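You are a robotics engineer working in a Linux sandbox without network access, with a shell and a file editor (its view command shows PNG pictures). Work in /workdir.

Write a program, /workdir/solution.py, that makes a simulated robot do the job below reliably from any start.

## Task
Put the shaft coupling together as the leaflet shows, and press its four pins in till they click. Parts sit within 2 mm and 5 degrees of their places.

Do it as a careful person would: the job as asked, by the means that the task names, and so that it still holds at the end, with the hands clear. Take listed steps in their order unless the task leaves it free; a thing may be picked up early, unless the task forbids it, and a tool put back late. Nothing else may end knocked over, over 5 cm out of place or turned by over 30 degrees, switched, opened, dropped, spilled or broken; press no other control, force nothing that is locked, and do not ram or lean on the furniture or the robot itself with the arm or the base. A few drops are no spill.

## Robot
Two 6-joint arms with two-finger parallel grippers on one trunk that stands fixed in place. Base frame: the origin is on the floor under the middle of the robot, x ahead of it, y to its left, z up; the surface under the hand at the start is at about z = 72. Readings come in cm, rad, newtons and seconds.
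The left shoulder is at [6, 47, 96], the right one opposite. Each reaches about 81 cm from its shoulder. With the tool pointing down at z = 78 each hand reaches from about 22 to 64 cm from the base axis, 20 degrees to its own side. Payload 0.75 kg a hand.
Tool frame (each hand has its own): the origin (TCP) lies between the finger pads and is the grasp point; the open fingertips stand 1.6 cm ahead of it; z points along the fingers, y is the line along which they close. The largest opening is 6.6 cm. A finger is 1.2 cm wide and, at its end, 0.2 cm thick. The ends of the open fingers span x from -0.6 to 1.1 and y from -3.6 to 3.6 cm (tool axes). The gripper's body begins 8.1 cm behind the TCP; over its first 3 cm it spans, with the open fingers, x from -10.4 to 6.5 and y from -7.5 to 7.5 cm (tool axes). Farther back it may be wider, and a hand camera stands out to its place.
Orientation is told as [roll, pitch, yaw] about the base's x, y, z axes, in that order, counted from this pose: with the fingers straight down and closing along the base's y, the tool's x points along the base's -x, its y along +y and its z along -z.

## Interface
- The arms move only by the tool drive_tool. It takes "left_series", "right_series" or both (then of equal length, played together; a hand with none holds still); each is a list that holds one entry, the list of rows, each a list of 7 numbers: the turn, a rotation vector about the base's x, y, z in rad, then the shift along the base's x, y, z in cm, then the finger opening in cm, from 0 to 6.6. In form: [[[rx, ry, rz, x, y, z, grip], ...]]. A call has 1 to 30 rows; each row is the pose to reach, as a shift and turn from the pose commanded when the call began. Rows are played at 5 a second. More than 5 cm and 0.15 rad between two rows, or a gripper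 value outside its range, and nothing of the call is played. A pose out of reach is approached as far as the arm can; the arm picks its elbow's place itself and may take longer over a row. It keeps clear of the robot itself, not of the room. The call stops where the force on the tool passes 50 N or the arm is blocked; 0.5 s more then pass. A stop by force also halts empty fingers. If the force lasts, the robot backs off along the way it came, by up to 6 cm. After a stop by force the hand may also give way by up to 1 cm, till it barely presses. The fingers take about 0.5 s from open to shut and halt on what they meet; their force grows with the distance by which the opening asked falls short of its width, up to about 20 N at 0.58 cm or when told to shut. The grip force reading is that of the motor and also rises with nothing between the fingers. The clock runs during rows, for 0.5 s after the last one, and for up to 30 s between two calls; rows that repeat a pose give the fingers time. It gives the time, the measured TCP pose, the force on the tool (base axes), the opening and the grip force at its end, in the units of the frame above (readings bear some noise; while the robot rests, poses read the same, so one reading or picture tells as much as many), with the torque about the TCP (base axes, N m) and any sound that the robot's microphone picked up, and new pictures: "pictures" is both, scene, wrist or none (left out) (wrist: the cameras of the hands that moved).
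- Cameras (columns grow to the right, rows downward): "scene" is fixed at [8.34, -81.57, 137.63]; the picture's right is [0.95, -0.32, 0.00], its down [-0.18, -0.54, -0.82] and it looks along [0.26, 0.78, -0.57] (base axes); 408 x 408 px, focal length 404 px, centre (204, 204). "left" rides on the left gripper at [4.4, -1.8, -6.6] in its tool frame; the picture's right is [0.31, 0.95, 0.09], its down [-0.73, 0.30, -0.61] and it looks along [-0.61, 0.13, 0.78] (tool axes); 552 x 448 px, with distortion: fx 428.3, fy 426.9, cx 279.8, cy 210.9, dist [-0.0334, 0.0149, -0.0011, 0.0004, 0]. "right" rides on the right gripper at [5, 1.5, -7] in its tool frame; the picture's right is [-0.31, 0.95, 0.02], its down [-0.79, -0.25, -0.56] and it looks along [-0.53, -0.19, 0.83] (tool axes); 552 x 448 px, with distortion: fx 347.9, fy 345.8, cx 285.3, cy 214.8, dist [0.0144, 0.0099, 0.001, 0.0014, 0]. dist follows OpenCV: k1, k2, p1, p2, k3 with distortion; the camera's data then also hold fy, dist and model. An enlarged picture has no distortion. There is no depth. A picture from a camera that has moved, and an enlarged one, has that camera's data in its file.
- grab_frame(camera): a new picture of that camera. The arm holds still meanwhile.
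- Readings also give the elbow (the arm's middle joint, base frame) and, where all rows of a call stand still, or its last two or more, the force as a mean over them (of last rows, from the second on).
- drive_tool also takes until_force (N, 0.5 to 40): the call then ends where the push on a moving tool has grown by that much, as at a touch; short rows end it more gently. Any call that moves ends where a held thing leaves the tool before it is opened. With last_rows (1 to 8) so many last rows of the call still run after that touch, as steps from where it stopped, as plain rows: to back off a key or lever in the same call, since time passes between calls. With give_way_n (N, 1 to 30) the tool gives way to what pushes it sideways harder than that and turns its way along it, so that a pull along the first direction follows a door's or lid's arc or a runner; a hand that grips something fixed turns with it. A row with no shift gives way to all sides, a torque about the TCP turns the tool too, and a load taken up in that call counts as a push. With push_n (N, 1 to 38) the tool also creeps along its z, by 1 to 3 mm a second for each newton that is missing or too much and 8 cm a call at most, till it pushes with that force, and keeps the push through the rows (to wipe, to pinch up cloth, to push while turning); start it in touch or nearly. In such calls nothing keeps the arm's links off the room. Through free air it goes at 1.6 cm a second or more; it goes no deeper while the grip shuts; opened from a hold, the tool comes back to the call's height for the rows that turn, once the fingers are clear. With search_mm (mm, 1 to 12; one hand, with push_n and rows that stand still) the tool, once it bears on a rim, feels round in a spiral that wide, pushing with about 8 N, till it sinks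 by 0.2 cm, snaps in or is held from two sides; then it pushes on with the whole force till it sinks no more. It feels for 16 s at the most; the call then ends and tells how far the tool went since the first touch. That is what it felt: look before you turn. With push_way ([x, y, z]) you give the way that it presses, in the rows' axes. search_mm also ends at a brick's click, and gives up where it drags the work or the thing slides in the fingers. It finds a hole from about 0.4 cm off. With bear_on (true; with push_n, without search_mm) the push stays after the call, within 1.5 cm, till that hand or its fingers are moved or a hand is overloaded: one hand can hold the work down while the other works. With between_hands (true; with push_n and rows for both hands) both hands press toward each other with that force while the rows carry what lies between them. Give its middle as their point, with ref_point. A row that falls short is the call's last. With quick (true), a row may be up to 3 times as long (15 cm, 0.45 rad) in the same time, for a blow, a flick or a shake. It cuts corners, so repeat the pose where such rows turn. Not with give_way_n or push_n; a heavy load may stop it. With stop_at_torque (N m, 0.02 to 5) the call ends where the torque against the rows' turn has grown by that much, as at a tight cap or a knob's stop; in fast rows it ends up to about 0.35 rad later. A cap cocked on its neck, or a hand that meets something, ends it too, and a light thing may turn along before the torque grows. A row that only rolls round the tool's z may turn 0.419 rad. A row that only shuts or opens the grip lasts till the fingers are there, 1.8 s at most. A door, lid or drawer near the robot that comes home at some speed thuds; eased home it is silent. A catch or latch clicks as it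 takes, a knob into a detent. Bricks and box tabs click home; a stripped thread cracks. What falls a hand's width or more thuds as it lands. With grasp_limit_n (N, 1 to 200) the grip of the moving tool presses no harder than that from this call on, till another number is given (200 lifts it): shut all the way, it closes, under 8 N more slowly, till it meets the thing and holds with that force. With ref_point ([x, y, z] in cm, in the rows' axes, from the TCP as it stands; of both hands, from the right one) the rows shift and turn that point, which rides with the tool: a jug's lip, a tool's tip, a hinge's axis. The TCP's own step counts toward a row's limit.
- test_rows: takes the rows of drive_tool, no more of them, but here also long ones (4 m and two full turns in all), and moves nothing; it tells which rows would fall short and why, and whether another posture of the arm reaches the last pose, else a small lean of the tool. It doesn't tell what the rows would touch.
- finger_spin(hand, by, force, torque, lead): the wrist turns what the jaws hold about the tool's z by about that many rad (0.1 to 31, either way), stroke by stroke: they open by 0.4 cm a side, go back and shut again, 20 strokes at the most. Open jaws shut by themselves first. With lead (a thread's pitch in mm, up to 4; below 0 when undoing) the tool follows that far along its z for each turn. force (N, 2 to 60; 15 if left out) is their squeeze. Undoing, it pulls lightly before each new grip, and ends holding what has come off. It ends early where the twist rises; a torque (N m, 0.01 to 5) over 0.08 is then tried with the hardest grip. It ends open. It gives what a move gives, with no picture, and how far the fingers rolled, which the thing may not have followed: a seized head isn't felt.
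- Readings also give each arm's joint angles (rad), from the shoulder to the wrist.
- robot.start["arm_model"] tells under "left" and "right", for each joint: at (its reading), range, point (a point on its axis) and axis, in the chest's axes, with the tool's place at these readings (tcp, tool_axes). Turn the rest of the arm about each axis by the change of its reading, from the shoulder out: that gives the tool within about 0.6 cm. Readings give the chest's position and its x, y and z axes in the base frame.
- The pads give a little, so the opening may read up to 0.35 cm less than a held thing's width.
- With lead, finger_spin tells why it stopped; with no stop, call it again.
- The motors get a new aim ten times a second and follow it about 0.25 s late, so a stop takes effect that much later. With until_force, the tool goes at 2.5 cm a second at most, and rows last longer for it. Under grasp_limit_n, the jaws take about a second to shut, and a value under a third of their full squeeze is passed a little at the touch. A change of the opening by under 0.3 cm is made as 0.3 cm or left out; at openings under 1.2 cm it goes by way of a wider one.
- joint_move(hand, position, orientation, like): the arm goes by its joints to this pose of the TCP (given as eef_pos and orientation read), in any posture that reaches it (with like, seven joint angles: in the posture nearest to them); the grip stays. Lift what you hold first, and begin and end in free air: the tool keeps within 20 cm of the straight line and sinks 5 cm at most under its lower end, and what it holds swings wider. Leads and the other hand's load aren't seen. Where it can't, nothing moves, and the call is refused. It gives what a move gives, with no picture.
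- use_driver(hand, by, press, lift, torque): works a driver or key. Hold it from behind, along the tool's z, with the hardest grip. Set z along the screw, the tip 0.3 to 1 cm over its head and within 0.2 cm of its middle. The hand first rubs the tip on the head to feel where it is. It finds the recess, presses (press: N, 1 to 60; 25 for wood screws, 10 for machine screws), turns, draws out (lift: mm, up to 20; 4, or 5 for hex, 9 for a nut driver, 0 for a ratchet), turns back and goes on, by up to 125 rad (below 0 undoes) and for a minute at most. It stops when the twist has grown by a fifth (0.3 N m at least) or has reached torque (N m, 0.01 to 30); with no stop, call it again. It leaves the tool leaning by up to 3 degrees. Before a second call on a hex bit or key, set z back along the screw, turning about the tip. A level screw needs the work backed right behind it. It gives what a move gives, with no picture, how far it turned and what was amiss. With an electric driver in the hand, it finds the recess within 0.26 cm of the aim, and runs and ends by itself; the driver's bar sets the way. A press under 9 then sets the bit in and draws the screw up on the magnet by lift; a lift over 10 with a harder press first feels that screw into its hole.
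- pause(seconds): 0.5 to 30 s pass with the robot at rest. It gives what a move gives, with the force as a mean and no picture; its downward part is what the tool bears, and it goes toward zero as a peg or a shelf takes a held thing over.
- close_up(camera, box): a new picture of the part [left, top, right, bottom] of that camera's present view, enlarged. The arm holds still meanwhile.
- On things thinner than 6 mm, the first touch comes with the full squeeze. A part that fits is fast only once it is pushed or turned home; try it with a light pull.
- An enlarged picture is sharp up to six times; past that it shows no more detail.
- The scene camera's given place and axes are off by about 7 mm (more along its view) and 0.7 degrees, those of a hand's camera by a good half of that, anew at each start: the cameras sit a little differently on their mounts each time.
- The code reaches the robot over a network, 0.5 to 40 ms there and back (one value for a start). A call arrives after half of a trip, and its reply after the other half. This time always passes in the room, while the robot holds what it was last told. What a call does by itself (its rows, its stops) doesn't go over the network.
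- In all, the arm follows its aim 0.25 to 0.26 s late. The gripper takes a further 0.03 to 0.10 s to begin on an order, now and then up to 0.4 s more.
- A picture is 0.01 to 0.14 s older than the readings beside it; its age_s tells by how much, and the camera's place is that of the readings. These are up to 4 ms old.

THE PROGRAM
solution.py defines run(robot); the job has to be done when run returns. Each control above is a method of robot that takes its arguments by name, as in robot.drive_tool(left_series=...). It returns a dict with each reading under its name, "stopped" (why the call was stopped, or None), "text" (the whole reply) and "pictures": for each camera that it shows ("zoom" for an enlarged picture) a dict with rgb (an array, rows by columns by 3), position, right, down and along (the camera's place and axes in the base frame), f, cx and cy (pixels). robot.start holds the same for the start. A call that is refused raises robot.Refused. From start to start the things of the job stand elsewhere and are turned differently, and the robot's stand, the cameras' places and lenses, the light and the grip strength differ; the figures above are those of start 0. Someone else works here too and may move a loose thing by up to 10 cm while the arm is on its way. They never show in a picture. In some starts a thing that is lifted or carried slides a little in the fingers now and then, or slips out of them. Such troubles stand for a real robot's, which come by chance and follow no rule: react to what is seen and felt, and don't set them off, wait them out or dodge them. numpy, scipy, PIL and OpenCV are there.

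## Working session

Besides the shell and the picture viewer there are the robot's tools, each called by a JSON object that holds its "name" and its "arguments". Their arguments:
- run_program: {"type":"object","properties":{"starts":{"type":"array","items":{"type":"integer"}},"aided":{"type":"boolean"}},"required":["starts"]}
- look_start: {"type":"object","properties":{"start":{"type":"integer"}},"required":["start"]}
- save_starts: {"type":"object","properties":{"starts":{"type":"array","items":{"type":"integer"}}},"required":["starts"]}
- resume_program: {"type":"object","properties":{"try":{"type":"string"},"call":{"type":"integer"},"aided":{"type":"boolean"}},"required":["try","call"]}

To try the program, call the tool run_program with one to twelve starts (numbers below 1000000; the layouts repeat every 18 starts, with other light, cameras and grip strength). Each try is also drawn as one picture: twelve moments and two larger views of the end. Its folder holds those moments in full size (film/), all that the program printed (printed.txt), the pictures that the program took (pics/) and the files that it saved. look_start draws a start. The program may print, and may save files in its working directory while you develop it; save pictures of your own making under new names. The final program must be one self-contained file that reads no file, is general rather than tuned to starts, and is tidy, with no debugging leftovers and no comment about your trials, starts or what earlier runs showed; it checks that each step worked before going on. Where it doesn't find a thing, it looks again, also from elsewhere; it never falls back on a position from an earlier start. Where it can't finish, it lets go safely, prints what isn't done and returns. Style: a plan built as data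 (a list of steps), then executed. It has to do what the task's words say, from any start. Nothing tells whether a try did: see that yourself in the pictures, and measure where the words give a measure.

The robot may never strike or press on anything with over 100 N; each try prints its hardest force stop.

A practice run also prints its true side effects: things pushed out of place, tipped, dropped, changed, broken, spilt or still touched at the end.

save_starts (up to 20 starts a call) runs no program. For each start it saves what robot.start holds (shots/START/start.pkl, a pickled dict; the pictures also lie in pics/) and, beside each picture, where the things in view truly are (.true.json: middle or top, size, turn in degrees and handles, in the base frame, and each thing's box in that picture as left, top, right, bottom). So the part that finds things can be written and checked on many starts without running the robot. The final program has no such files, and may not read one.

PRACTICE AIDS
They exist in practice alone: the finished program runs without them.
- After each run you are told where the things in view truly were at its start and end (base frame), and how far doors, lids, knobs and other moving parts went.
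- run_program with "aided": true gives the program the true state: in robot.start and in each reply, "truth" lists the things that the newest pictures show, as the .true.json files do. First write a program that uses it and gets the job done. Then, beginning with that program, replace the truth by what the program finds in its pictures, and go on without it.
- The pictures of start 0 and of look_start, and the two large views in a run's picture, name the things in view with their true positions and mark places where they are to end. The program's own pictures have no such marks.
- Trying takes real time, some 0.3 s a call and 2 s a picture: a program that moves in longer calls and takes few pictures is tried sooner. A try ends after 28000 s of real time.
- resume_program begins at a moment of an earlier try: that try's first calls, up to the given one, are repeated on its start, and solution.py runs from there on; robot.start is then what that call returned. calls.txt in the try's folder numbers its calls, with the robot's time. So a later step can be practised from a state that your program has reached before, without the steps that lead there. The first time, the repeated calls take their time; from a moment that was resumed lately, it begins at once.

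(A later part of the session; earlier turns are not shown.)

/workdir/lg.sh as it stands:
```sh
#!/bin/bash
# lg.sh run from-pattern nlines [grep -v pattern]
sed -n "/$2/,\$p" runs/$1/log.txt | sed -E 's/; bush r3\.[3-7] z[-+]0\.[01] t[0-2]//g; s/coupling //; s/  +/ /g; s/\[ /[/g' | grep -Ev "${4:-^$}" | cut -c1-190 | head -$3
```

{"name": "run_program", "arguments": {"starts": [0,6,13], "aided": true}}

```text
start 0: the program ran to its end; ended at 282 s after 291 calls; force stops 0; side effects: none; picture: runs/021_start0/film.png
truly, at the start (base frame, cm): coupling half middle [32.0, -2.9, 75.8], turned -50.0 degrees; coupling hub middle [37.3, -22.1, 74.4], turned -140.0 degrees; rubber bush middle [24.4, -18.1, 73.3], turned 38.0 degrees; rubber bush middle [27.0, -24.7, 73.3], turned -86.0 degrees; rubber bush middle [27.9, -28.9, 73.3], turned 54.0 degrees; rubber bush middle [28.6, -33.5, 73.3], turned 22.0 degrees; coupling pin middle [32.7, 30.0, 74.4], turned 12.0 degrees; coupling pin middle [34.9, 22.3, 74.4], turned -179.0 degrees; coupling pin middle [43.2, 30.0, 74.4], turned 86.0 degrees; coupling pin middle [45.9, 23.9, 74.4], turned 94.0 degrees; coupling pin tray middle [39.6, 26.4, 73.0], turned -80.0 degrees; flapped carton near flap middle [59.3, 5.7, 81.4], turned to 186.0 degrees (shut 0.0, open 186.0); coupling bush tray middle [32.2, -25.7, 72.7], turned -78.0 degrees; shaft coupling leaflet middle [61.1, -27.6, 85.3], turned -92.0 degrees; steel sleeve middle [65.0, 37.4, 79.0], turned 101.0 degrees; steel sleeve middle [67.3, 35.8, 79.5], turned 48.0 degrees
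truly, at the end (base frame, cm): coupling half middle [31.9, -3.0, 75.8], turned -51.0 degrees; coupling hub middle [37.3, -22.1, 74.4], turned -140.0 degrees; rubber bush middle [24.4, -18.1, 73.3], turned 38.0 degrees; rubber bush middle [35.4, -3.4, 77.3], turned -94.0 degrees; coupling pin middle [43.2, 30.0, 74.4], turned 86.0 degrees; coupling pin middle [45.9, 23.9, 74.4], turned 94.0 degrees; coupling bush tray middle [32.2, -25.7, 72.7], turned -78.0 degrees; coupling pin tray middle [39.6, 26.4, 73.0], turned -80.0 degrees; shaft coupling leaflet middle [61.1, -27.6, 85.3], turned -92.0 degrees; steel sleeve middle [65.0, 37.4, 79.0], turned 101.0 degrees; flapped carton near flap middle [59.3, 5.7, 81.4], turned to 186.0 degrees (shut 0.0, open 186.0); steel sleeve middle [67.3, 35.8, 79.5], turned 48.0 degrees; steel sleeve middle [51.3, 68.0, 73.2], turned -65.0 degrees
truly, parts that move: flapped carton near flap turns from 0 (shut) to 186 (open) degrees: 186 at the start, 186 to 186 on the way, 186 at the end
set bush 2 into the coupling half: it found no way there; nothing moved
set bush 4 into the coupling half: it found no way there; nothing moved
set bush 4 into the coupling half: it found no way there; nothing moved
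set bush 4 into the coupling half: it found no way there; nothing moved
set bush 4 into the coupling half: it found no way there; nothing moved
set bush 4 into the coupling half: it found no way there; nothing moved
set bush 4 into the coupling half: it found no way there; nothing moved
set bush 4 into the coupling half: it found no way there; nothing moved
Not done: set bush 4 into the coupling half; press the bushes home; put the hub on the shaft, its holes over the bushes; set pin 1 into the hub; set pin 2 into the hub; set pin 3 into the hub; set pin 4 into the hub; press the pins in till they click; take the hands away
T half[31.9, -3.0, 75.8]/-51/0; bush r3.5 z+1.3 t4; bush r3.5 z+1.3 t3; bush r3.5 z+1.2 t14
calls 283 real 295 cpu 13

start 6: the program ran to its end; ended at 630 s after 572 calls; force stops 0; side effects: none; picture: runs/021_start6/film.png
truly, at the start (base frame, cm): coupling half middle [49.9, -8.1, 76.2], turned -56.0 degrees; coupling hub middle [55.5, -36.9, 74.8], turned 38.0 degrees; rubber bush middle [43.0, -27.3, 73.7], turned 67.0 degrees; rubber bush middle [45.6, -34.0, 73.7], turned -48.0 degrees; rubber bush middle [43.8, -38.9, 73.7], turned -147.0 degrees; rubber bush middle [43.5, -44.1, 73.7], turned 38.0 degrees; coupling pin middle [45.1, 21.5, 74.8], turned -160.0 degrees; coupling pin middle [45.3, 11.9, 74.8], turned -138.0 degrees; coupling pin middle [54.8, 23.6, 74.8], turned 85.0 degrees; coupling pin middle [55.1, 13.9, 74.8], turned -144.0 degrees; coupling bush tray middle [50.9, -35.7, 73.1], turned -90.0 degrees; coupling pin tray middle [51.6, 17.0, 73.4], turned -81.0 degrees; flapped carton near flap middle [73.1, 1.1, 83.7], turned to 170.2 degrees (shut 0.0, open 186.0); shaft coupling leaflet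 middle [77.9, -32.6, 85.6], turned -84.0 degrees
truly, at the end (base frame, cm): coupling half middle [40.9, -3.0, 76.2], turned -58.0 degrees; coupling hub middle [40.9, -3.0, 79.2], turned 122.0 degrees; rubber bush middle [37.5, -2.3, 76.3], turned -34.0 degrees; coupling pin middle [44.3, -3.8, 77.6], turned 174.0 degrees; coupling pin middle [37.5, -2.3, 77.6], turned -145.0 degrees; coupling pin middle [41.7, 0.6, 79.6], turned 177.0 degrees; coupling bush tray middle [50.9, -35.7, 73.1], turned -90.0 degrees; coupling pin tray middle [51.6, 17.0, 73.4], turned -81.0 degrees
truly, parts that move: flapped carton near flap turns from 0 (shut) to 186 (open) degrees: 170.2 at the start, 170.2 to 170.2 on the way, 170.2 at the end; flapped carton left flap turns from 0 (shut) to 130 (open) degrees: 125.7 at the start, 125.7 to 125.7 on the way, 125.7 at the end
clicks 3 time 629.8
T half[40.9, -3.0, 76.2]/-58/0; hub r0.0 z-0.1 t0 y0; bush r3.6 z-0.1 t0; bush r3.5 z-0.1 t0; bush r3.5 z-0.1 t0; bush r3.4 z-0.1 t0; pin r3.5 z-0.1 t1; pin r3.5 z-0.1 t0; pin r3.7 z+1.9 t9
calls 572 real 1056 cpu 18

start 13: the program ran to its end; ended at 831 s after 744 calls; force stops 1, the hardest at 50 N; side effects: coupling bush0 is still touched; picture: runs/021_start13/film.png
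truly, at the start (base frame, cm): coupling half middle [47.1, -15.3, 75.9], turned -12.0 degrees; coupling hub middle [43.6, 8.0, 74.5], turned -30.0 degrees; rubber bush middle [33.5, 18.4, 73.4], turned 39.0 degrees; rubber bush middle [34.5, 10.7, 73.4], turned 116.0 degrees; rubber bush middle [33.0, 6.6, 73.4], turned -31.0 degrees; rubber bush middle [34.2, 3.0, 73.4], turned 105.0 degrees; coupling pin middle [31.9, -37.5, 74.5], turned -77.0 degrees; coupling pin middle [32.9, -45.5, 74.5], turned -148.0 degrees; coupling pin middle [41.2, -36.5, 74.5], turned -72.0 degrees; coupling pin middle [42.5, -46.1, 74.5], turned 150.0 degrees; coupling bush tray middle [40.6, 9.3, 72.8], turned -88.0 degrees; coupling pin tray middle [38.6, -43.0, 73.1], turned -90.0 degrees; flapped carton near flap middle [64.3, -9.2, 81.4], turned to 186.0 degrees (shut 0.0, open 186.0); shaft coupling leaflet middle [65.8, -43.2, 85.3], turned -90.0 degrees; steel sleeve middle [64.2, 17.5, 78.7], turned 46.0 degrees; rusty steel sleeve middle [67.4, 16.6, 81.3], turned -159.0 degrees
truly, at the end (base frame, cm): coupling half middle [28.1, -9.4, 75.9], turned -8.0 degrees; coupling hub middle [43.6, 8.0, 74.5], turned -30.0 degrees; rubber bush middle [25.5, -11.5, 77.0], turned -14.0 degrees; rubber bush middle [30.4, -12.3, 77.0], turned 82.0 degrees; rubber bush middle [30.9, -7.3, 76.0], turned -68.0 degrees; rubber bush middle [26.0, -6.6, 76.0], turned 94.0 degrees; coupling pin middle [31.9, -37.5, 74.5], turned -77.0 degrees; coupling pin middle [32.9, -45.5, 74.5], turned -148.0 degrees; coupling pin middle [41.2, -36.5, 74.5], turned -72.0 degrees; coupling pin middle [42.5, -46.1, 74.5], turned 150.0 degrees; coupling bush tray middle [40.6, 9.3, 72.8], turned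 -88.0 degrees; coupling pin tray middle [38.6, -43.0, 73.1], turned -90.0 degrees; flapped carton near flap middle [64.3, -9.2, 81.4], turned to 186.0 degrees (shut 0.0, open 186.0); steel sleeve middle [50.7, 62.4, 73.3], turned -133.0 degrees
truly, parts that move: flapped carton near flap turns from 0 (shut) to 186 (open) degrees: 186 at the start, 186 to 186 on the way, 186 at the end
press the bushes home: stopped in row 4 (right hand): the force on the tool passed its limit at 50 N (the readings are from after the stop); the commanded pose is now the measured one
press the bushes home: stopped in row 3 (right hand): the held thing left the tool; the commanded pose is now the measured one
press the bushes home: stopped in row 3 (right hand): the held thing left the tool; the commanded pose is now the measured one
press the bushes home: stopped in row 1 (right hand): the held thing left the tool; the commanded pose is now the measured one
Not done: press the bushes home; put the hub on the shaft, its holes over the bushes; set pin 1 into the hub; set pin 2 into the hub; set pin 3 into the hub; set pin 4 into the hub; press the pins in till they click; take the hands away
T half[28.1, -9.4, 75.9]/-8/0; bush r3.3 z+0.9 t46; bush r3.7 z+0.9 t26; bush r3.5 z-0.1 t0; bush r3.5 z-0.1 t0
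calls 744 real 1154 cpu 18
```

```bash
cd /workdir && grep -B4 SETBACK runs/021_start0/log.txt | cut -c1-150 | head -18; echo; grep -E "work spot|stance|inserted|pressed|hub |=====" runs/021_start6/log.txt | grep -v "spot hub" | sed -E 's/; bush r3\.[3-7] z[-+]0\.[01] t[0-2]//g; s/T half\[[^]]*\]\/[-0-9]+\/[0-9]//' | cut -c1-170 | tail -22; ./lg.sh 021_start6 "press the pins" 60 | sed -E 's/T half.*hub[^;]*;//' | cut -c1-150
```

```text
89 spot bush 0.85 [ 26.83 -16.6   73.24] off [-0.03 -0.26  0.66] lean [-1.4   2.78]
92 spot bush 0.81 [ 23.83 -18.15  72.67] off [-1.68 -0.88 -0.03] lean [ 1.51 -1.65]
92 stance 0 [41.28  0.  ]
95 spot bush 0.82 [ 24.36 -17.95  72.69] off [ 0.15 -0.15 -0.03] lean [0.72 0.91]
97 SETBACK it found no way there; nothing moved T half[32.0, -2.9, 75.8]/-50/0; bush r3.4 z+1.2 t14
--
173 spot bush 0.81 [ 26.04 -16.76  73.17] off [ 0.17 -0.22  0.59] lean [-1.16  2.  ]
176 spot bush 0.81 [ 23.99 -18.1   72.67] off [-1.1  -0.8  -0.17] lean [ 1.32 -0.88]
176 stance 3 [58.42  0.  ]
179 spot bush 0.80 [ 24.35 -17.98  72.67] off [ 0.16 -0.18 -0.05] lean [0.82 0.78]
181 SETBACK it found no way there; nothing moved T half[31.9, -3.0, 75.8]/-51/0; bush r3.5 z+1.3 t4; bush r3.5 z+1.3 t3; bush r3.5 z+1.2 t14
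--
190 spot bush 0.80 [ 24.7  -17.14  73.16] off [-0.01  0.    0.58] lean [-0.44  1.18]
193 spot bush 0.81 [ 24.12 -18.01  72.69] off [-0.02 -0.66 -0.43] lean [0.67 0.  ]
193 stance 3 [58.5  0. ]
196 spot bush 0.79 [ 24.36 -17.96  72.7 ] off [ 0.24 -0.1  -0.01] lean [0.63 0.8 ]
198 SETBACK it found no way there; nothing moved T half[31.9, -3.0, 75.8]/-51/0; bush r3.5 z+1.3 t4; bush r3.5 z+1.3 t3; bush r3.5 z+1.2 t14
--

521 press 15.00 [ 0.08 -0.02  2.16] ; hub r0.0 z-0.1 t0 y0; pin r3.3 z+1.9 t8; pin r3.6 z+0.9 t5; pin r3.5 z+1.6 t1; pin r3.8 z+1.8 t9
522 press 17.50 [ 0.08 -0.04  2.06] ; hub r0.0 z-0.1 t0 y0; pin r3.3 z+1.9 t8; pin r3.6 z+0.8 t4; pin r3.5 z+1.6 t1; pin r3.8 z+1.8 t9
523 press 20.00 [ 0.13 -0.36  1.18] ; hub r0.0 z-0.1 t0 y1; pin r3.3 z+1.9 t8; pin r3.5 z+0.0 t1; pin r3.5 z+1.6 t1; pin r3.7 z+1.9 t8
525 pressed 1 0.00 20.00 [ 0.13 -0.36  1.18] 1 ; hub r0.0 z-0.1 t0 y1; pin r3.3 z+1.9 t8; pin r3.5 z-0.1 t1; pin r3.5 z+1.6 t1; pin r3.7 z+1.9 t9
536 press 3.00 [0.03 0.08 2.52] ; hub r0.0 z-0.1 t0 y1; pin r3.3 z+1.9 t8; pin r3.5 z-0.1 t0; pin r3.5 z+1.3 t3; pin r3.7 z+1.9 t9
537 press 7.00 [-0.12 -0.1   2.25] ; hub r0.0 z-0.1 t0 y1; pin r3.3 z+1.9 t8; pin r3.5 z-0.1 t0; pin r3.6 z+1.0 t0; pin r3.7 z+1.9 t9
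538 press 7.00 [-0.06 -0.02  2.24] ; hub r0.0 z-0.1 t0 y1; pin r3.3 z+1.9 t8; pin r3.5 z-0.1 t0; pin r3.5 z+1.0 t1; pin r3.7 z+1.9 t9
539 press 11.00 [-0.04  0.02  2.23] ; hub r0.0 z-0.1 t0 y1; pin r3.3 z+1.9 t8; pin r3.5 z-0.1 t0; pin r3.5 z+1.0 t1; pin r3.7 z+1.9 t9
540 press 15.00 [-0.1   0.    2.17] ; hub r0.0 z-0.1 t0 y1; pin r3.3 z+1.9 t8; pin r3.5 z-0.1 t0; pin r3.5 z+0.9 t1; pin r3.7 z+1.9 t9
541 press 17.50 [-0.13  0.02  2.14] ; hub r0.0 z-0.1 t0 y1; pin r3.3 z+1.9 t8; pin r3.5 z-0.1 t0; pin r3.5 z+0.9 t2; pin r3.7 z+1.9 t9
542 press 20.00 [-0.13  0.02  2.06] ; hub r0.0 z-0.1 t0 y1; pin r3.3 z+1.9 t8; pin r3.5 z-0.1 t0; pin r3.5 z+0.8 t1; pin r3.7 z+1.9 t9
543 press 22.50 [-0.14  0.02  2.01] ; hub r0.0 z-0.1 t0 y1; pin r3.3 z+1.9 t8; pin r3.5 z-0.1 t0; pin r3.5 z+0.8 t2; pin r3.7 z+1.9 t9
544 press 25.00 [-0.16 -0.05  1.12] ; hub r0.0 z-0.1 t0 y1; pin r3.3 z+1.9 t8; pin r3.5 z-0.1 t0; pin r3.5 z-0.1 t0; pin r3.7 z+1.9 t9
546 pressed 2 0.00 25.00 [-0.16 -0.05  1.12] 1 ; hub r0.0 z-0.1 t0 y1; pin r3.3 z+1.9 t8; pin r3.5 z-0.1 t0; pin r3.5 z-0.1 t0; pin r3.7 z+1.8 t9
563 press 3.00 [-0.06 -0.01  2.29] ; hub r0.0 z-0.1 t0 y1; pin r3.5 z+1.1 t4; pin r3.5 z-0.1 t0; pin r3.7 z+1.8 t9
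564 press 7.00 [-0.04  0.04  2.24] ; hub r0.0 z-0.1 t0 y1; pin r3.5 z+1.0 t5; pin r3.5 z-0.1 t0; pin r3.7 z+1.8 t9
565 press 11.00 [-0.05  0.    2.2 ] ; hub r0.0 z-0.1 t0 y1; pin r3.5 z+1.0 t4; pin r3.5 z-0.1 t0; pin r3.7 z+1.8 t9
566 press 15.00 [-0.03  0.05  2.12] ; hub r0.0 z-0.1 t0 y1; pin r3.5 z+0.9 t5; pin r3.5 z-0.1 t0; pin r3.7 z+1.8 t9
567 press 17.50 [-0.1  -0.06  2.02] ; hub r0.0 z-0.1 t0 y1; pin r3.4 z+0.8 t4; pin r3.5 z-0.1 t0; pin r3.7 z+1.8 t9
568 press 20.00 [-0.   -0.35  1.12] ; hub r0.0 z-0.1 t0 y0; pin r3.5 z-0.1 t1; pin r3.5 z-0.1 t0; pin r3.7 z+1.9 t8
570 pressed 3 0.00 20.00 [-0.   -0.35  1.12] 1 ; hub r0.0 z-0.1 t0 y0; pin r3.5 z-0.1 t1; pin r3.5 z-0.1 t0; pin r3.7 z+1.9 t9
570 ===== take the hands away
475 ===== press the pins in till they click
481 spot hub 0.59 [40.66 -2.48 77.39] off [-0.4 0.8 0.05] lean [-0.12 -0.02]
481 warm [1.00 1.00 1.00 0.97]
481 filled [0 1 2 3]  pin r3.3 z+1.9 t8; pin r3.6 z+1.9 t1; pin r3.5 z+1.6 t1; pin r3.6 z+1.9 t6
485 spot hub 0.64 [40.61 -2.47 77.39] off [-0.05 0.03 0. ] lean [-0.12 0.04]
488 spot hub 0.63 [40.5 -2.45 77.36] off [-0.11 0.03 -0.03] lean [0.01 0.04]
492 press 3.00 [0.05 0.02 2.79]  pin r3.3 z+1.8 t8; pin r3.6 z+1.9 t1; pin r3.6 z+1.8 t8
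493 press 7.00 [0.04 0.02 2.78]  pin r3.3 z+1.8 t8; pin r3.6 z+1.9 t1; pin r3.6 z+1.8 t7
494 press 11.00 [0.07 0.06 2.75]  pin r3.3 z+1.9 t8; pin r3.6 z+1.9 t1; pin r3.7 z+1.7 t8
495 press 15.00 [-0.26 -0.34 2.02]  pin r3.3 z+1.9 t8; pin r3.6 z+1.9 t5; pin r3.5 z+1.2 t2
496 press 15.00 [-0.08 -0.18 1.64]  pin r3.3 z+1.9 t8; pin r3.6 z+1.9 t5; pin r3.5 z+0.9 t2
497 press 15.00 [-0.01 -0.08 1.31]  pin r3.3 z+1.9 t8; pin r3.6 z+1.9 t8; pin r3.6 z+0.9 t4
498 press 15.00 [-0.01 -0.07 1.17]  pin r3.3 z+1.9 t8; pin r3.6 z+1.9 t8; pin r3.6 z+0.9 t4
499 press 17.50 [-0.03 -0.12 0.7 ]  pin r3.3 z+1.9 t8; pin r3.6 z+1.9 t8; pin r3.6 z+0.9 t4
501 pressed 0 1.15 17.50 [-0.03 -0.12 0.7 ] 0  pin r3.3 z+1.9 t8; pin r3.6 z+1.9 t8; pin r3.8 z+4.2 t2
505 spot hub 0.64 [40.62 -2.51 77.38] off [0.12 -0.06 0.02] lean [0.14 -0.19]
508 spot hub 0.65 [40.6 -2.43 77.33] off [-0.04 0.06 -0.05] lean [-0.17 -0.09]
513 settle 3 [0.11 0.06 0.19] spare 5.50 [-0.42 -2.28 -2.11 -1.73 -0.58 3.36]
514 settle 4 [0.08 0.05 0.17] spare 5.50 [-1.72 -3.74 1.39 3.09 -3.44 -2.5 ]
516 press 3.00 [0.08 0.06 2.95]  pin r3.3 z+1.9 t8; pin r3.6 z+1.7 t6; pin r3.5 z+1.6 t1; pin r3.7 z+1.9 t9
517 press 7.00 [0.01 -0.19 2.51]  pin r3.3 z+1.9 t8; pin r3.6 z+1.2 t3; pin r3.5 z+1.6 t1; pin r3.7 z+1.9 t9
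518 press 7.00 [0.1 -0.08 2.29]  pin r3.3 z+1.9 t8; pin r3.6 z+1.0 t4; pin r3.5 z+1.6 t1; pin r3.7 z+1.9 t9
519 press 7.00 [0.08 -0.05 2.22]  pin r3.3 z+1.9 t8; pin r3.6 z+1.0 t4; pin r3.5 z+1.6 t1; pin r3.7 z+1.9 t9
520 press 11.00 [0.08 -0.05 2.21]  pin r3.3 z+1.9 t8; pin r3.6 z+1.0 t4; pin r3.5 z+1.6 t1; pin r3.7 z+1.9 t9
521 press 15.00 [0.08 -0.02 2.16]  pin r3.3 z+1.9 t8; pin r3.6 z+0.9 t5; pin r3.5 z+1.6 t1; pin r3.8 z+1.8 t9
522 press 17.50 [0.08 -0.04 2.06]  pin r3.3 z+1.9 t8; pin r3.6 z+0.8 t4; pin r3.5 z+1.6 t1; pin r3.8 z+1.8 t9
523 heard snap
523 press 20.00 [0.13 -0.36 1.18]  pin r3.3 z+1.9 t8; pin r3.5 z+0.0 t1; pin r3.5 z+1.6 t1; pin r3.7 z+1.9 t8
525 pressed 1 0.00 20.00 [0.13 -0.36 1.18] 1  pin r3.3 z+1.9 t8; pin r3.5 z-0.1 t1; pin r3.5 z+1.6 t1; pin r3.7 z+1.9 t9
529 spot hub 0.57 [40.72 -2.47 77.39] off [0.11 -0.02 0.05] lean [0.21 0.08]
532 spot hub 0.63 [40.71 -2.4 77.33] off [0.01 0.04 -0.07] lean [-0.09 0.09]
536 press 3.00 [0.03 0.08 2.52]  pin r3.3 z+1.9 t8; pin r3.5 z-0.1 t0; pin r3.5 z+1.3 t3; pin r3.7 z+1.9 t9
537 press 7.00 [-0.12 -0.1 2.25]  pin r3.3 z+1.9 t8; pin r3.5 z-0.1 t0; pin r3.6 z+1.0 t0; pin r3.7 z+1.9 t9
538 press 7.00 [-0.06 -0.02 2.24]  pin r3.3 z+1.9 t8; pin r3.5 z-0.1 t0; pin r3.5 z+1.0 t1; pin r3.7 z+1.9 t9
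539 press 11.00 [-0.04 0.02 2.23]  pin r3.3 z+1.9 t8; pin r3.5 z-0.1 t0; pin r3.5 z+1.0 t1; pin r3.7 z+1.9 t9
540 press 15.00 [-0.1 0. 2.17]  pin r3.3 z+1.9 t8; pin r3.5 z-0.1 t0; pin r3.5 z+0.9 t1; pin r3.7 z+1.9 t9
541 press 17.50 [-0.13 0.02 2.14]  pin r3.3 z+1.9 t8; pin r3.5 z-0.1 t0; pin r3.5 z+0.9 t2; pin r3.7 z+1.9 t9
542 press 20.00 [-0.13 0.02 2.06]  pin r3.3 z+1.9 t8; pin r3.5 z-0.1 t0; pin r3.5 z+0.8 t1; pin r3.7 z+1.9 t9
543 press 22.50 [-0.14 0.02 2.01]  pin r3.3 z+1.9 t8; pin r3.5 z-0.1 t0; pin r3.5 z+0.8 t2; pin r3.7 z+1.9 t9
544 heard snap
544 press 25.00 [-0.16 -0.05 1.12]  pin r3.3 z+1.9 t8; pin r3.5 z-0.1 t0; pin r3.5 z-0.1 t0; pin r3.7 z+1.9 t9
546 pressed 2 0.00 25.00 [-0.16 -0.05 1.12] 1  pin r3.3 z+1.9 t8; pin r3.5 z-0.1 t0; pin r3.5 z-0.1 t0; pin r3.7 z+1.8 t9
550 spot hub 0.61 [40.72 -2.47 77.37] off [0.02 -0.06 0.05] lean [-0.04 -0.08]
553 spot hub 0.58 [40.7 -2.43 77.34] off [-0.03 0.04 -0.02] lean [0.09 0.15]
558 settle 3 [0.1 0.12 0.14] spare 2.50 [0.09 -2.26 -0.32 -0.1 -5.31 -1.03]
559 settle 4 [0.1 0.12 0.13] spare 2.50 [0.09 -2.16 -0.18 -0.1 -5.56 -1.03]
560 settle 5 [0.1 0.12 0.13] spare 2.50 [0.09 -2.16 -0.18 -0.1 -5.56 -1.03]
561 settle 6 [0.03 -0.01 0.12] spare 2.50 [0.24 -2.09 -0.14 -1.89 1.18 -0.43]
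563 press 3.00 [-0.06 -0.01 2.29]  pin r3.5 z+1.1 t4; pin r3.5 z-0.1 t0; pin r3.7 z+1.8 t9
564 press 7.00 [-0.04 0.04 2.24]  pin r3.5 z+1.0 t5; pin r3.5 z-0.1 t0; pin r3.7 z+1.8 t9
565 press 11.00 [-0.05 0. 2.2 ]  pin r3.5 z+1.0 t4; pin r3.5 z-0.1 t0; pin r3.7 z+1.8 t9
566 press 15.00 [-0.03 0.05 2.12]  pin r3.5 z+0.9 t5; pin r3.5 z-0.1 t0; pin r3.7 z+1.8 t9
567 press 17.50 [-0.1 -0.06 2.02]  pin r3.4 z+0.8 t4; pin r3.5 z-0.1 t0; pin r3.7 z+1.8 t9
568 heard snap
568 press 20.00 [-0. -0.35 1.12]  pin r3.5 z-0.1 t1; pin r3.5 z-0.1 t0; pin r3.7 z+1.9 t8
570 pressed 3 0.00 20.00 [-0. -0.35 1.12] 1  pin r3.5 z-0.1 t1; pin r3.5 z-0.1 t0; pin r3.7 z+1.9 t9
570 ===== take the hands away
```

```bash
cd /workdir && grep -E "lens|work spot|stance|inserted" runs/021_start13/log.txt | sed -E 's/T half\[[^]]*\]\/[-0-9]+\/[0-9]//'; ./lg.sh 021_start13 "press the bushes" 52 | sed -E 's/T half\[[^]]*\]\/[-0-9]+\/[0-9]//; s/bush //g' | cut -c1-150
```

```text
7 lens left 0.94 [ 0.67 -0.44 -0.41]
28 lens right 0.95 [ 0.2   0.17 -0.11]
42 work spot [ 47.32 -15.05  72.03] [28.32 -9.05 72.03]
73 stance 3 [-68.21  14.9 ]
92 inserted 0.46 ; bush r3.4 z+1.3 t4
107 stance 2 [-91.55   9.17]
128 inserted 0.42 ; bush r3.2 z+1.4 t7; bush r3.6 z+1.0 t24
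146 stance 0 [-91.46   3.44]
167 inserted 0.41 ; bush r3.6 z+1.0 t35; bush r3.6 z+1.0 t24; bush r3.5 z+1.3 t0
182 stance 1 [-70.04   0.  ]
204 inserted 0.27 ; bush r3.6 z+1.0 t35; bush r3.6 z+1.0 t24; bush r3.4 z+1.2 t4; bush r3.6 z+1.3 t1
207 ===== press the bushes home
214 spot half 0.61 [28.7 -8.84 72.1 ] off [0.88 1.41 0.11] lean [-1. 0.53]
214 warm [1.00 1.00 1.00 1.00]
214 filled [0 1 2 3] ; r3.6 z+1.0 t35; r3.6 z+1.0 t24; r3.4 z+1.2 t4; r3.6 z+0.8 t2
218 spot half 0.56 [28.53 -9.09 72.04] off [-0.04 -0.02 0.01] lean [-0.16 -0.04]
221 spot half 0.57 [28.52 -9.15 72.04] off [-0.02 -0.03 -0. ] lean [0.03 0.02]
227 press 3.00 [0.06 0.05 1.55] ; r3.6 z+1.0 t35; r3.6 z+1.0 t24; r3.4 z+1.2 t4; r3.6 z+0.8 t2
228 press 7.00 [-0.04 0.12 1.43] ; r3.6 z+1.0 t35; r3.6 z+1.0 t24; r3.5 z+1.1 t0; r3.6 z+0.8 t2
229 press 11.00 [-0.02 0.1 1.4 ] ; r3.6 z+1.0 t35; r3.6 z+1.0 t24; r3.4 z+1.1 t0; r3.6 z+0.8 t2
230 press 15.00 [-0. 0.1 1.27] ; r3.6 z+1.0 t35; r3.6 z+1.0 t24; r3.5 z+1.0 t0; r3.6 z+0.8 t2
231 press 17.50 [-0.02 0.11 1.19] ; r3.6 z+1.0 t35; r3.6 z+1.0 t24; r3.5 z+0.9 t0; r3.6 z+0.8 t2
232 press 20.00 [-0.01 0.11 1.16] ; r3.6 z+1.0 t35; r3.6 z+1.0 t24; r3.5 z+0.9 t1; r3.6 z+0.8 t2
233 press 22.50 [-0.01 0.11 1.15] ; r3.6 z+1.0 t35; r3.6 z+1.0 t24; r3.5 z+0.8 t1; r3.6 z+0.8 t2
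234 press 25.00 [-0.02 0.1 0.97] ; r3.6 z+1.0 t35; r3.6 z+1.0 t24; r3.5 z+0.7 t1; r3.6 z+0.8 t2
235 press 25.00 [0.02 0.12 0.83] ; r3.6 z+1.0 t35; r3.6 z+1.0 t24; r3.5 z+0.5 t1; r3.6 z+0.8 t2
236 press 27.50 [-0.01 0.08 0.55] ; r3.6 z+1.0 t35; r3.6 z+1.0 t24; r3.4 z+0.2 t1; r3.6 z+0.8 t2
237 press 27.50 [-0.08 -0.03 -0.08] ; r3.6 z+1.0 t37; r3.6 z+1.0 t24; r3.5 z-0.2 t0; r3.5 z+0.8 t2
239 pressed 0 0.00 27.50 [-0.08 -0.03 -0.08] 0 ; r3.6 z+1.0 t35; r3.6 z+1.0 t24; r3.6 z+0.8 t2
244 spot half 0.56 [28.46 -9. 72.02] off [-0.06 0.15 -0.01] lean [-0.17 -0.02]
247 spot half 0.61 [28.45 -9.01 72.05] off [-0.01 0.02 0.03] lean [-0.08 -0.11]
251 press 3.00 [-0.01 0.05 1.08] ; r3.6 z+1.0 t35; r3.6 z+1.0 t24; r3.6 z+0.8 t2
252 press 3.00 [0. 0.05 1.07] ; r3.6 z+1.0 t35; r3.6 z+1.0 t24; r3.6 z+0.8 t2
253 press 7.00 [0.05 0.05 1.03] ; r3.6 z+1.0 t35; r3.6 z+1.0 t24; r3.6 z+0.7 t0
254 press 11.00 [0.04 0.05 1.03] ; r3.6 z+1.0 t35; r3.6 z+1.0 t24; r3.5 z+0.7 t0
255 press 15.00 [0.01 0.06 1.01] ; r3.6 z+1.0 t36; r3.6 z+1.0 t24; r3.5 z+0.7 t0
256 press 17.50 [0. 0.07 1.01] ; r3.6 z+1.0 t34; r3.6 z+1.0 t24; r3.5 z+0.7 t0
257 press 20.00 [0. 0.06 1. ] ; r3.6 z+1.0 t35; r3.6 z+1.0 t24; r3.5 z+0.7 t0
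258 press 22.50 [0.03 0.04 0.97] ; r3.6 z+1.0 t35; r3.6 z+1.0 t24; r3.6 z+0.7 t0
259 press 25.00 [-0.01 0.03 0.69] ; r3.6 z+1.0 t35; r3.6 z+1.0 t24; r3.6 z+0.4 t0
260 press 25.00 [-0.05 0.04 0.43] ; r3.6 z+1.0 t34; r3.6 z+1.0 t24
261 press 25.00 [-0.15 -0.06 -0.08] ; r3.6 z+1.0 t36; r3.6 z+1.0 t24; r3.6 z-0.2 t0
263 pressed 1 0.00 25.00 [-0.15 -0.06 -0.08] 0 ; r3.6 z+1.0 t35; r3.6 z+1.0 t24
268 spot half 0.61 [28.44 -9.11 72.02] off [-0.03 -0.09 -0.04] lean [0.36 -0.1 ]
271 spot half 0.65 [28.41 -8.93 72.07] off [-0.05 0.11 0.03] lean [-0.32 0.08]
276 settle 3 [-0. 0.05 -0.02] spare 19.20 [-0.11 1.65 -2.04 1.9 0.7 -1.49]
278 press 3.00 [0.02 -0.05 1.31] ; r3.6 z+0.9 t34; r3.6 z+1.0 t24
279 press 7.00 [0.1 0.04 1.21] ; r3.6 z+1.0 t34; r3.6 z+1.0 t24
280 press 11.00 [0.14 0.05 1.2 ] ; r3.5 z+1.0 t34; r3.6 z+1.0 t24
281 press 15.00 [0.19 0.05 1.2 ] ; r3.5 z+1.0 t34; r3.6 z+1.0 t24
282 press 17.50 [0.19 0.05 1.2 ] ; r3.5 z+1.0 t34; r3.6 z+1.0 t24
283 press 20.00 [0.2 0.04 1.2 ] ; r3.5 z+1.0 t34; r3.6 z+1.0 t24
284 press 22.50 [0.2 0.04 1.2 ] ; r3.5 z+1.0 t35; r3.6 z+1.0 t24
285 press 25.00 [0.2 0.04 1.19] ; r3.5 z+1.0 t35; r3.6 z+1.0 t24
286 press 27.50 [0.21 0.04 1.19] ; r3.5 z+1.0 t35; r3.6 z+1.0 t24
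287 press 30.00 [0.22 0.04 1.18] ; r3.5 z+1.0 t35; r3.6 z+1.0 t24
288 press 32.50 [0.23 0.03 1.18] ; r3.5 z+1.0 t35; r3.6 z+1.0 t24
290 pressed 2 0.00 35.00 [0.23 0.03 1.18] 0 ; r3.5 z+1.0 t36; r3.6 z+1.0 t24
295 spot half 0.59 [28.42 -9.18 72.01] off [0.03 -0.2 -0.05] lean [0.42 0.15]
298 spot half 0.55 [28.3 -9.14 72.06] off [-0.1 -0.03 0.04] lean [-0.01 -0.1 ]
304 press 3.00 [-0.06 0.08 1.3 ] ; r3.5 z+1.0 t36; r3.6 z+1.0 t24
305 press 3.00 [-0.05 0.09 1.28] ; r3.5 z+1.0 t36; r3.6 z+1.0 t24
306 press 7.00 [-0.04 0.1 1.27] ; r3.5 z+1.0 t36; r3.6 z+1.0 t24
```

```bash
cd /workdir && wc -l src/*.py debug.py && cat build.sh && cat src/e_arm.py
```

```text
  130 src/a_geometry.py
  111 src/b_shapes.py
  192 src/c_vision.py
   52 src/d_chain.py
  150 src/e_arm.py
  101 src/f_hand.py
  430 src/g_job.py
   46 debug.py
 1212 total
#!/bin/bash
# build.sh [debug]
cd /workdir
cat src/*.py | grep -v '# DEBUG' > base.py
if [ "$1" = debug ]; then cat src/*.py debug.py > solution.py; else cp base.py solution.py; fi
python3 -m py_compile solution.py
python3 lint.py solution.py


NO_FORCE = np.zeros(3)
WIDE_OPEN = 6.6


class Setback(Exception):
    """Something did not go as meant; the step has to look afresh and try again."""


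def hand_at(tip, yaw=0.0, pitch=0.0):
    """The tool pose with its fingertips at a point; it faces along `yaw`, and `pitch` points the fingers that way."""
    R = turn(UP * yaw) @ turn(vec(0, -pitch, 0)) @ FINGERS_DOWN
    return Pose(tip - R @ TIP, R)


class Arm:
    """One arm: follows poses and forces in spite of its soft, sticky joints."""
    STIFFNESS = vec(4300, 26500, 22700, 1040, 3700, 1040)  # N cm per rad
    FRICTION = vec(0.0053, 0.0031, 0.0078, 0.0015, 0.0012, 0.0049)  # rad of lag without load
    GEAR_LOSS = vec(0, 0.5, 0, 0, 0, 0)  # share of a joint's load that adds to its friction

    def __init__(self, robot, side, state):
        self.robot, self.side, self.state = robot, side, state
        self.chain = Chain(state["arm_model"][side], vec(*state["chest position"]))
        self.command = self.joints
        self.opening = min(self.width, WIDE_OPEN)
        self.level = np.eye(3)
        self.trim = np.zeros(6)
        self.force = NO_FORCE
        self.clicks = 0

    def sensed(self, name):
        return self.state[f"{self.side}_{name}"]

    @property
    def width(self):
        return self.sensed("gripper_width")

    @property
    def reading(self):
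        return Pose(vec(*self.sensed("eef_pos")),
                    Rotation.from_euler("xyz", self.sensed("orientation")).as_matrix() @ FINGERS_DOWN)

    @property
    def joints(self):
        return self.chain.solve(self.reading, vec(*self.sensed("joint angles"))[self.chain.used])

    @property
    def tool(self):
        """The tool's pose, freed of the tilt error that the camera has found in the readings."""
        reading = self.reading
        return Pose(reading.p, self.level @ reading.R)

    def as_read(self, goal):
        return Pose(goal.p, self.level.T @ goal.R)

    def spare_reach(self, goal):
        return self.chain.spare_reach(self.as_read(goal))

    def outward(self, point):
        """The bearing of a point from the shoulder."""
        return bearing(point - self.chain.shoulder)

    def joints_for(self, goal, near):
        return self.chain.solve(self.chain.within_reach(self.as_read(goal)), near)

    def aim(self, q, step, force=NO_FORCE):
        """The command that brings the joints to q, coming by `step`, while the fingertips exert a force."""
        tool, jacobian = self.chain.forward(q)
        sag = vec(0, 0.003 + 4.9e-4 * jacobian[2, 1], 3.2e-4 * jacobian[2, 2], 0, 0, 0)
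        load = sag + jacobian.T @ np.r_[force, np.cross(tool.R @ TIP, force)] / self.STIFFNESS
        return q + self.trim + load + (self.FRICTION + self.GEAR_LOSS * np.abs(load)) * np.clip(step / 0.0015, -1, 1)

    def note(self, reply, command):
        self.state.update(reply)
        self.command = command
        self.clicks += any(sound in str(reply.get("heard")) for sound in ("snap", "click"))
        if reply.get("heard"): log("heard", reply["heard"])  # DEBUG
        if reply["stopped"]:
            self.command, self.force = self.joints, NO_FORCE
            raise Setback(reply["stopped"])

    def go(self, goal):
        """Move a short way through free air."""
        start = self.joints
        q = self.joints_for(goal, start)
        command = np.clip(self.aim(q, q - start), *self.chain.limits.T)
        pose = self.chain.forward(command)[0]
        like = np.zeros(len(self.chain.used))
        like[self.chain.used] = command
        self.note(self.robot.joint_move(
            hand=self.side, position=pose.p.tolist(), like=like.tolist(),
            orientation=Rotation.from_matrix(pose.R @ FINGERS_DOWN).as_euler("xyz").tolist()), command)
        self.force = NO_FORCE
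        self.trim = 0.97 * self.trim + 0.25 * np.clip(q - self.joints, -0.02, 0.02)

    def settle(self, goal, point=TIP, within=0.06):
        """Go to a pose again and again until a point that rides with the tool is where it should be."""
        for attempt in range(10):
            self.go(goal)
            miss = self.tool(point) - goal(point)
            if attempt > 2: log("settle", attempt, miss, "spare", round(self.spare_reach(goal), 1), 1000 * (self.joints - self.joints_for(goal, self.joints)))  # DEBUG
            if norm(miss * (1, 1, 0.4)) < within + 0.015 * attempt:
                return
        raise Setback("the hand does not get to its place")

    def play(self, commands, **options):
        """Command a list of joint angles, in rows no longer than the robot takes."""
        path = [self.command]
        for q in commands:
            move = twist(self.chain.forward(path[-1])[0], self.chain.forward(q)[0])
            path += list(np.linspace(path[-1], q, 2 + int(max(norm(move[:3]) / 4.5, norm(move[3:]) / 0.135)))[1:])
        for first in range(1, len(path), 30):
            batch = path[first:first + 30]
            start = self.chain.forward(self.command)[0]
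            moves = [twist(start, self.chain.forward(q)[0]) for q in batch]
            rows = [np.r_[move[3:], move[:3], self.opening].tolist() for move in moves]
            self.note(self.robot.drive_tool(**{f"{self.side}_series": [rows]}, **options), batch[-1])

    def slide(self, goal, force=NO_FORCE, pace=0.2, start=None):
        """Move in a straight line, `pace` cm a row, while the force at the fingertips goes over to a new one."""
        start, q = start or self.tool, self.joints
        move = twist(start, goal)
        count = int(np.ceil(max(norm(move[:3]) / pace, norm(move[3:]) / min(0.15 * pace, 0.11),
                                norm(force - self.force) / 1.5, 2)))
        commands, origin = [], q
        for share in np.linspace(0, 1, count + 1)[1:]:
            q = self.joints_for(start.moved(share * move[:3], share * move[3:]), q)
            commands.append(self.aim(q, q - origin, self.force + share * (force - self.force)))
        self.force = force
        self.play(commands + commands[-1:])

    def relax(self):
        """Stop pushing."""
        self.slide(self.tool)

    def travel(self, goal, height):
        """Rise till the fingertips are at a height, cross over, and come down at the goal."""
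        for end in (self.tool, goal):
            over = end.moved(UP * max(height - end(TIP)[2], 0))
            move = twist(self.tool, over)
            if norm(move[:3]) > 1 or norm(move[3:]) > 0.1:
                self.slide(over, pace=2.5)
        self.go(goal)

    def grip(self, opening, squeeze=200):
        if opening != self.opening or opening == 0:
            self.opening = opening
            self.play([self.command] * 3, grasp_limit_n=squeeze)
```

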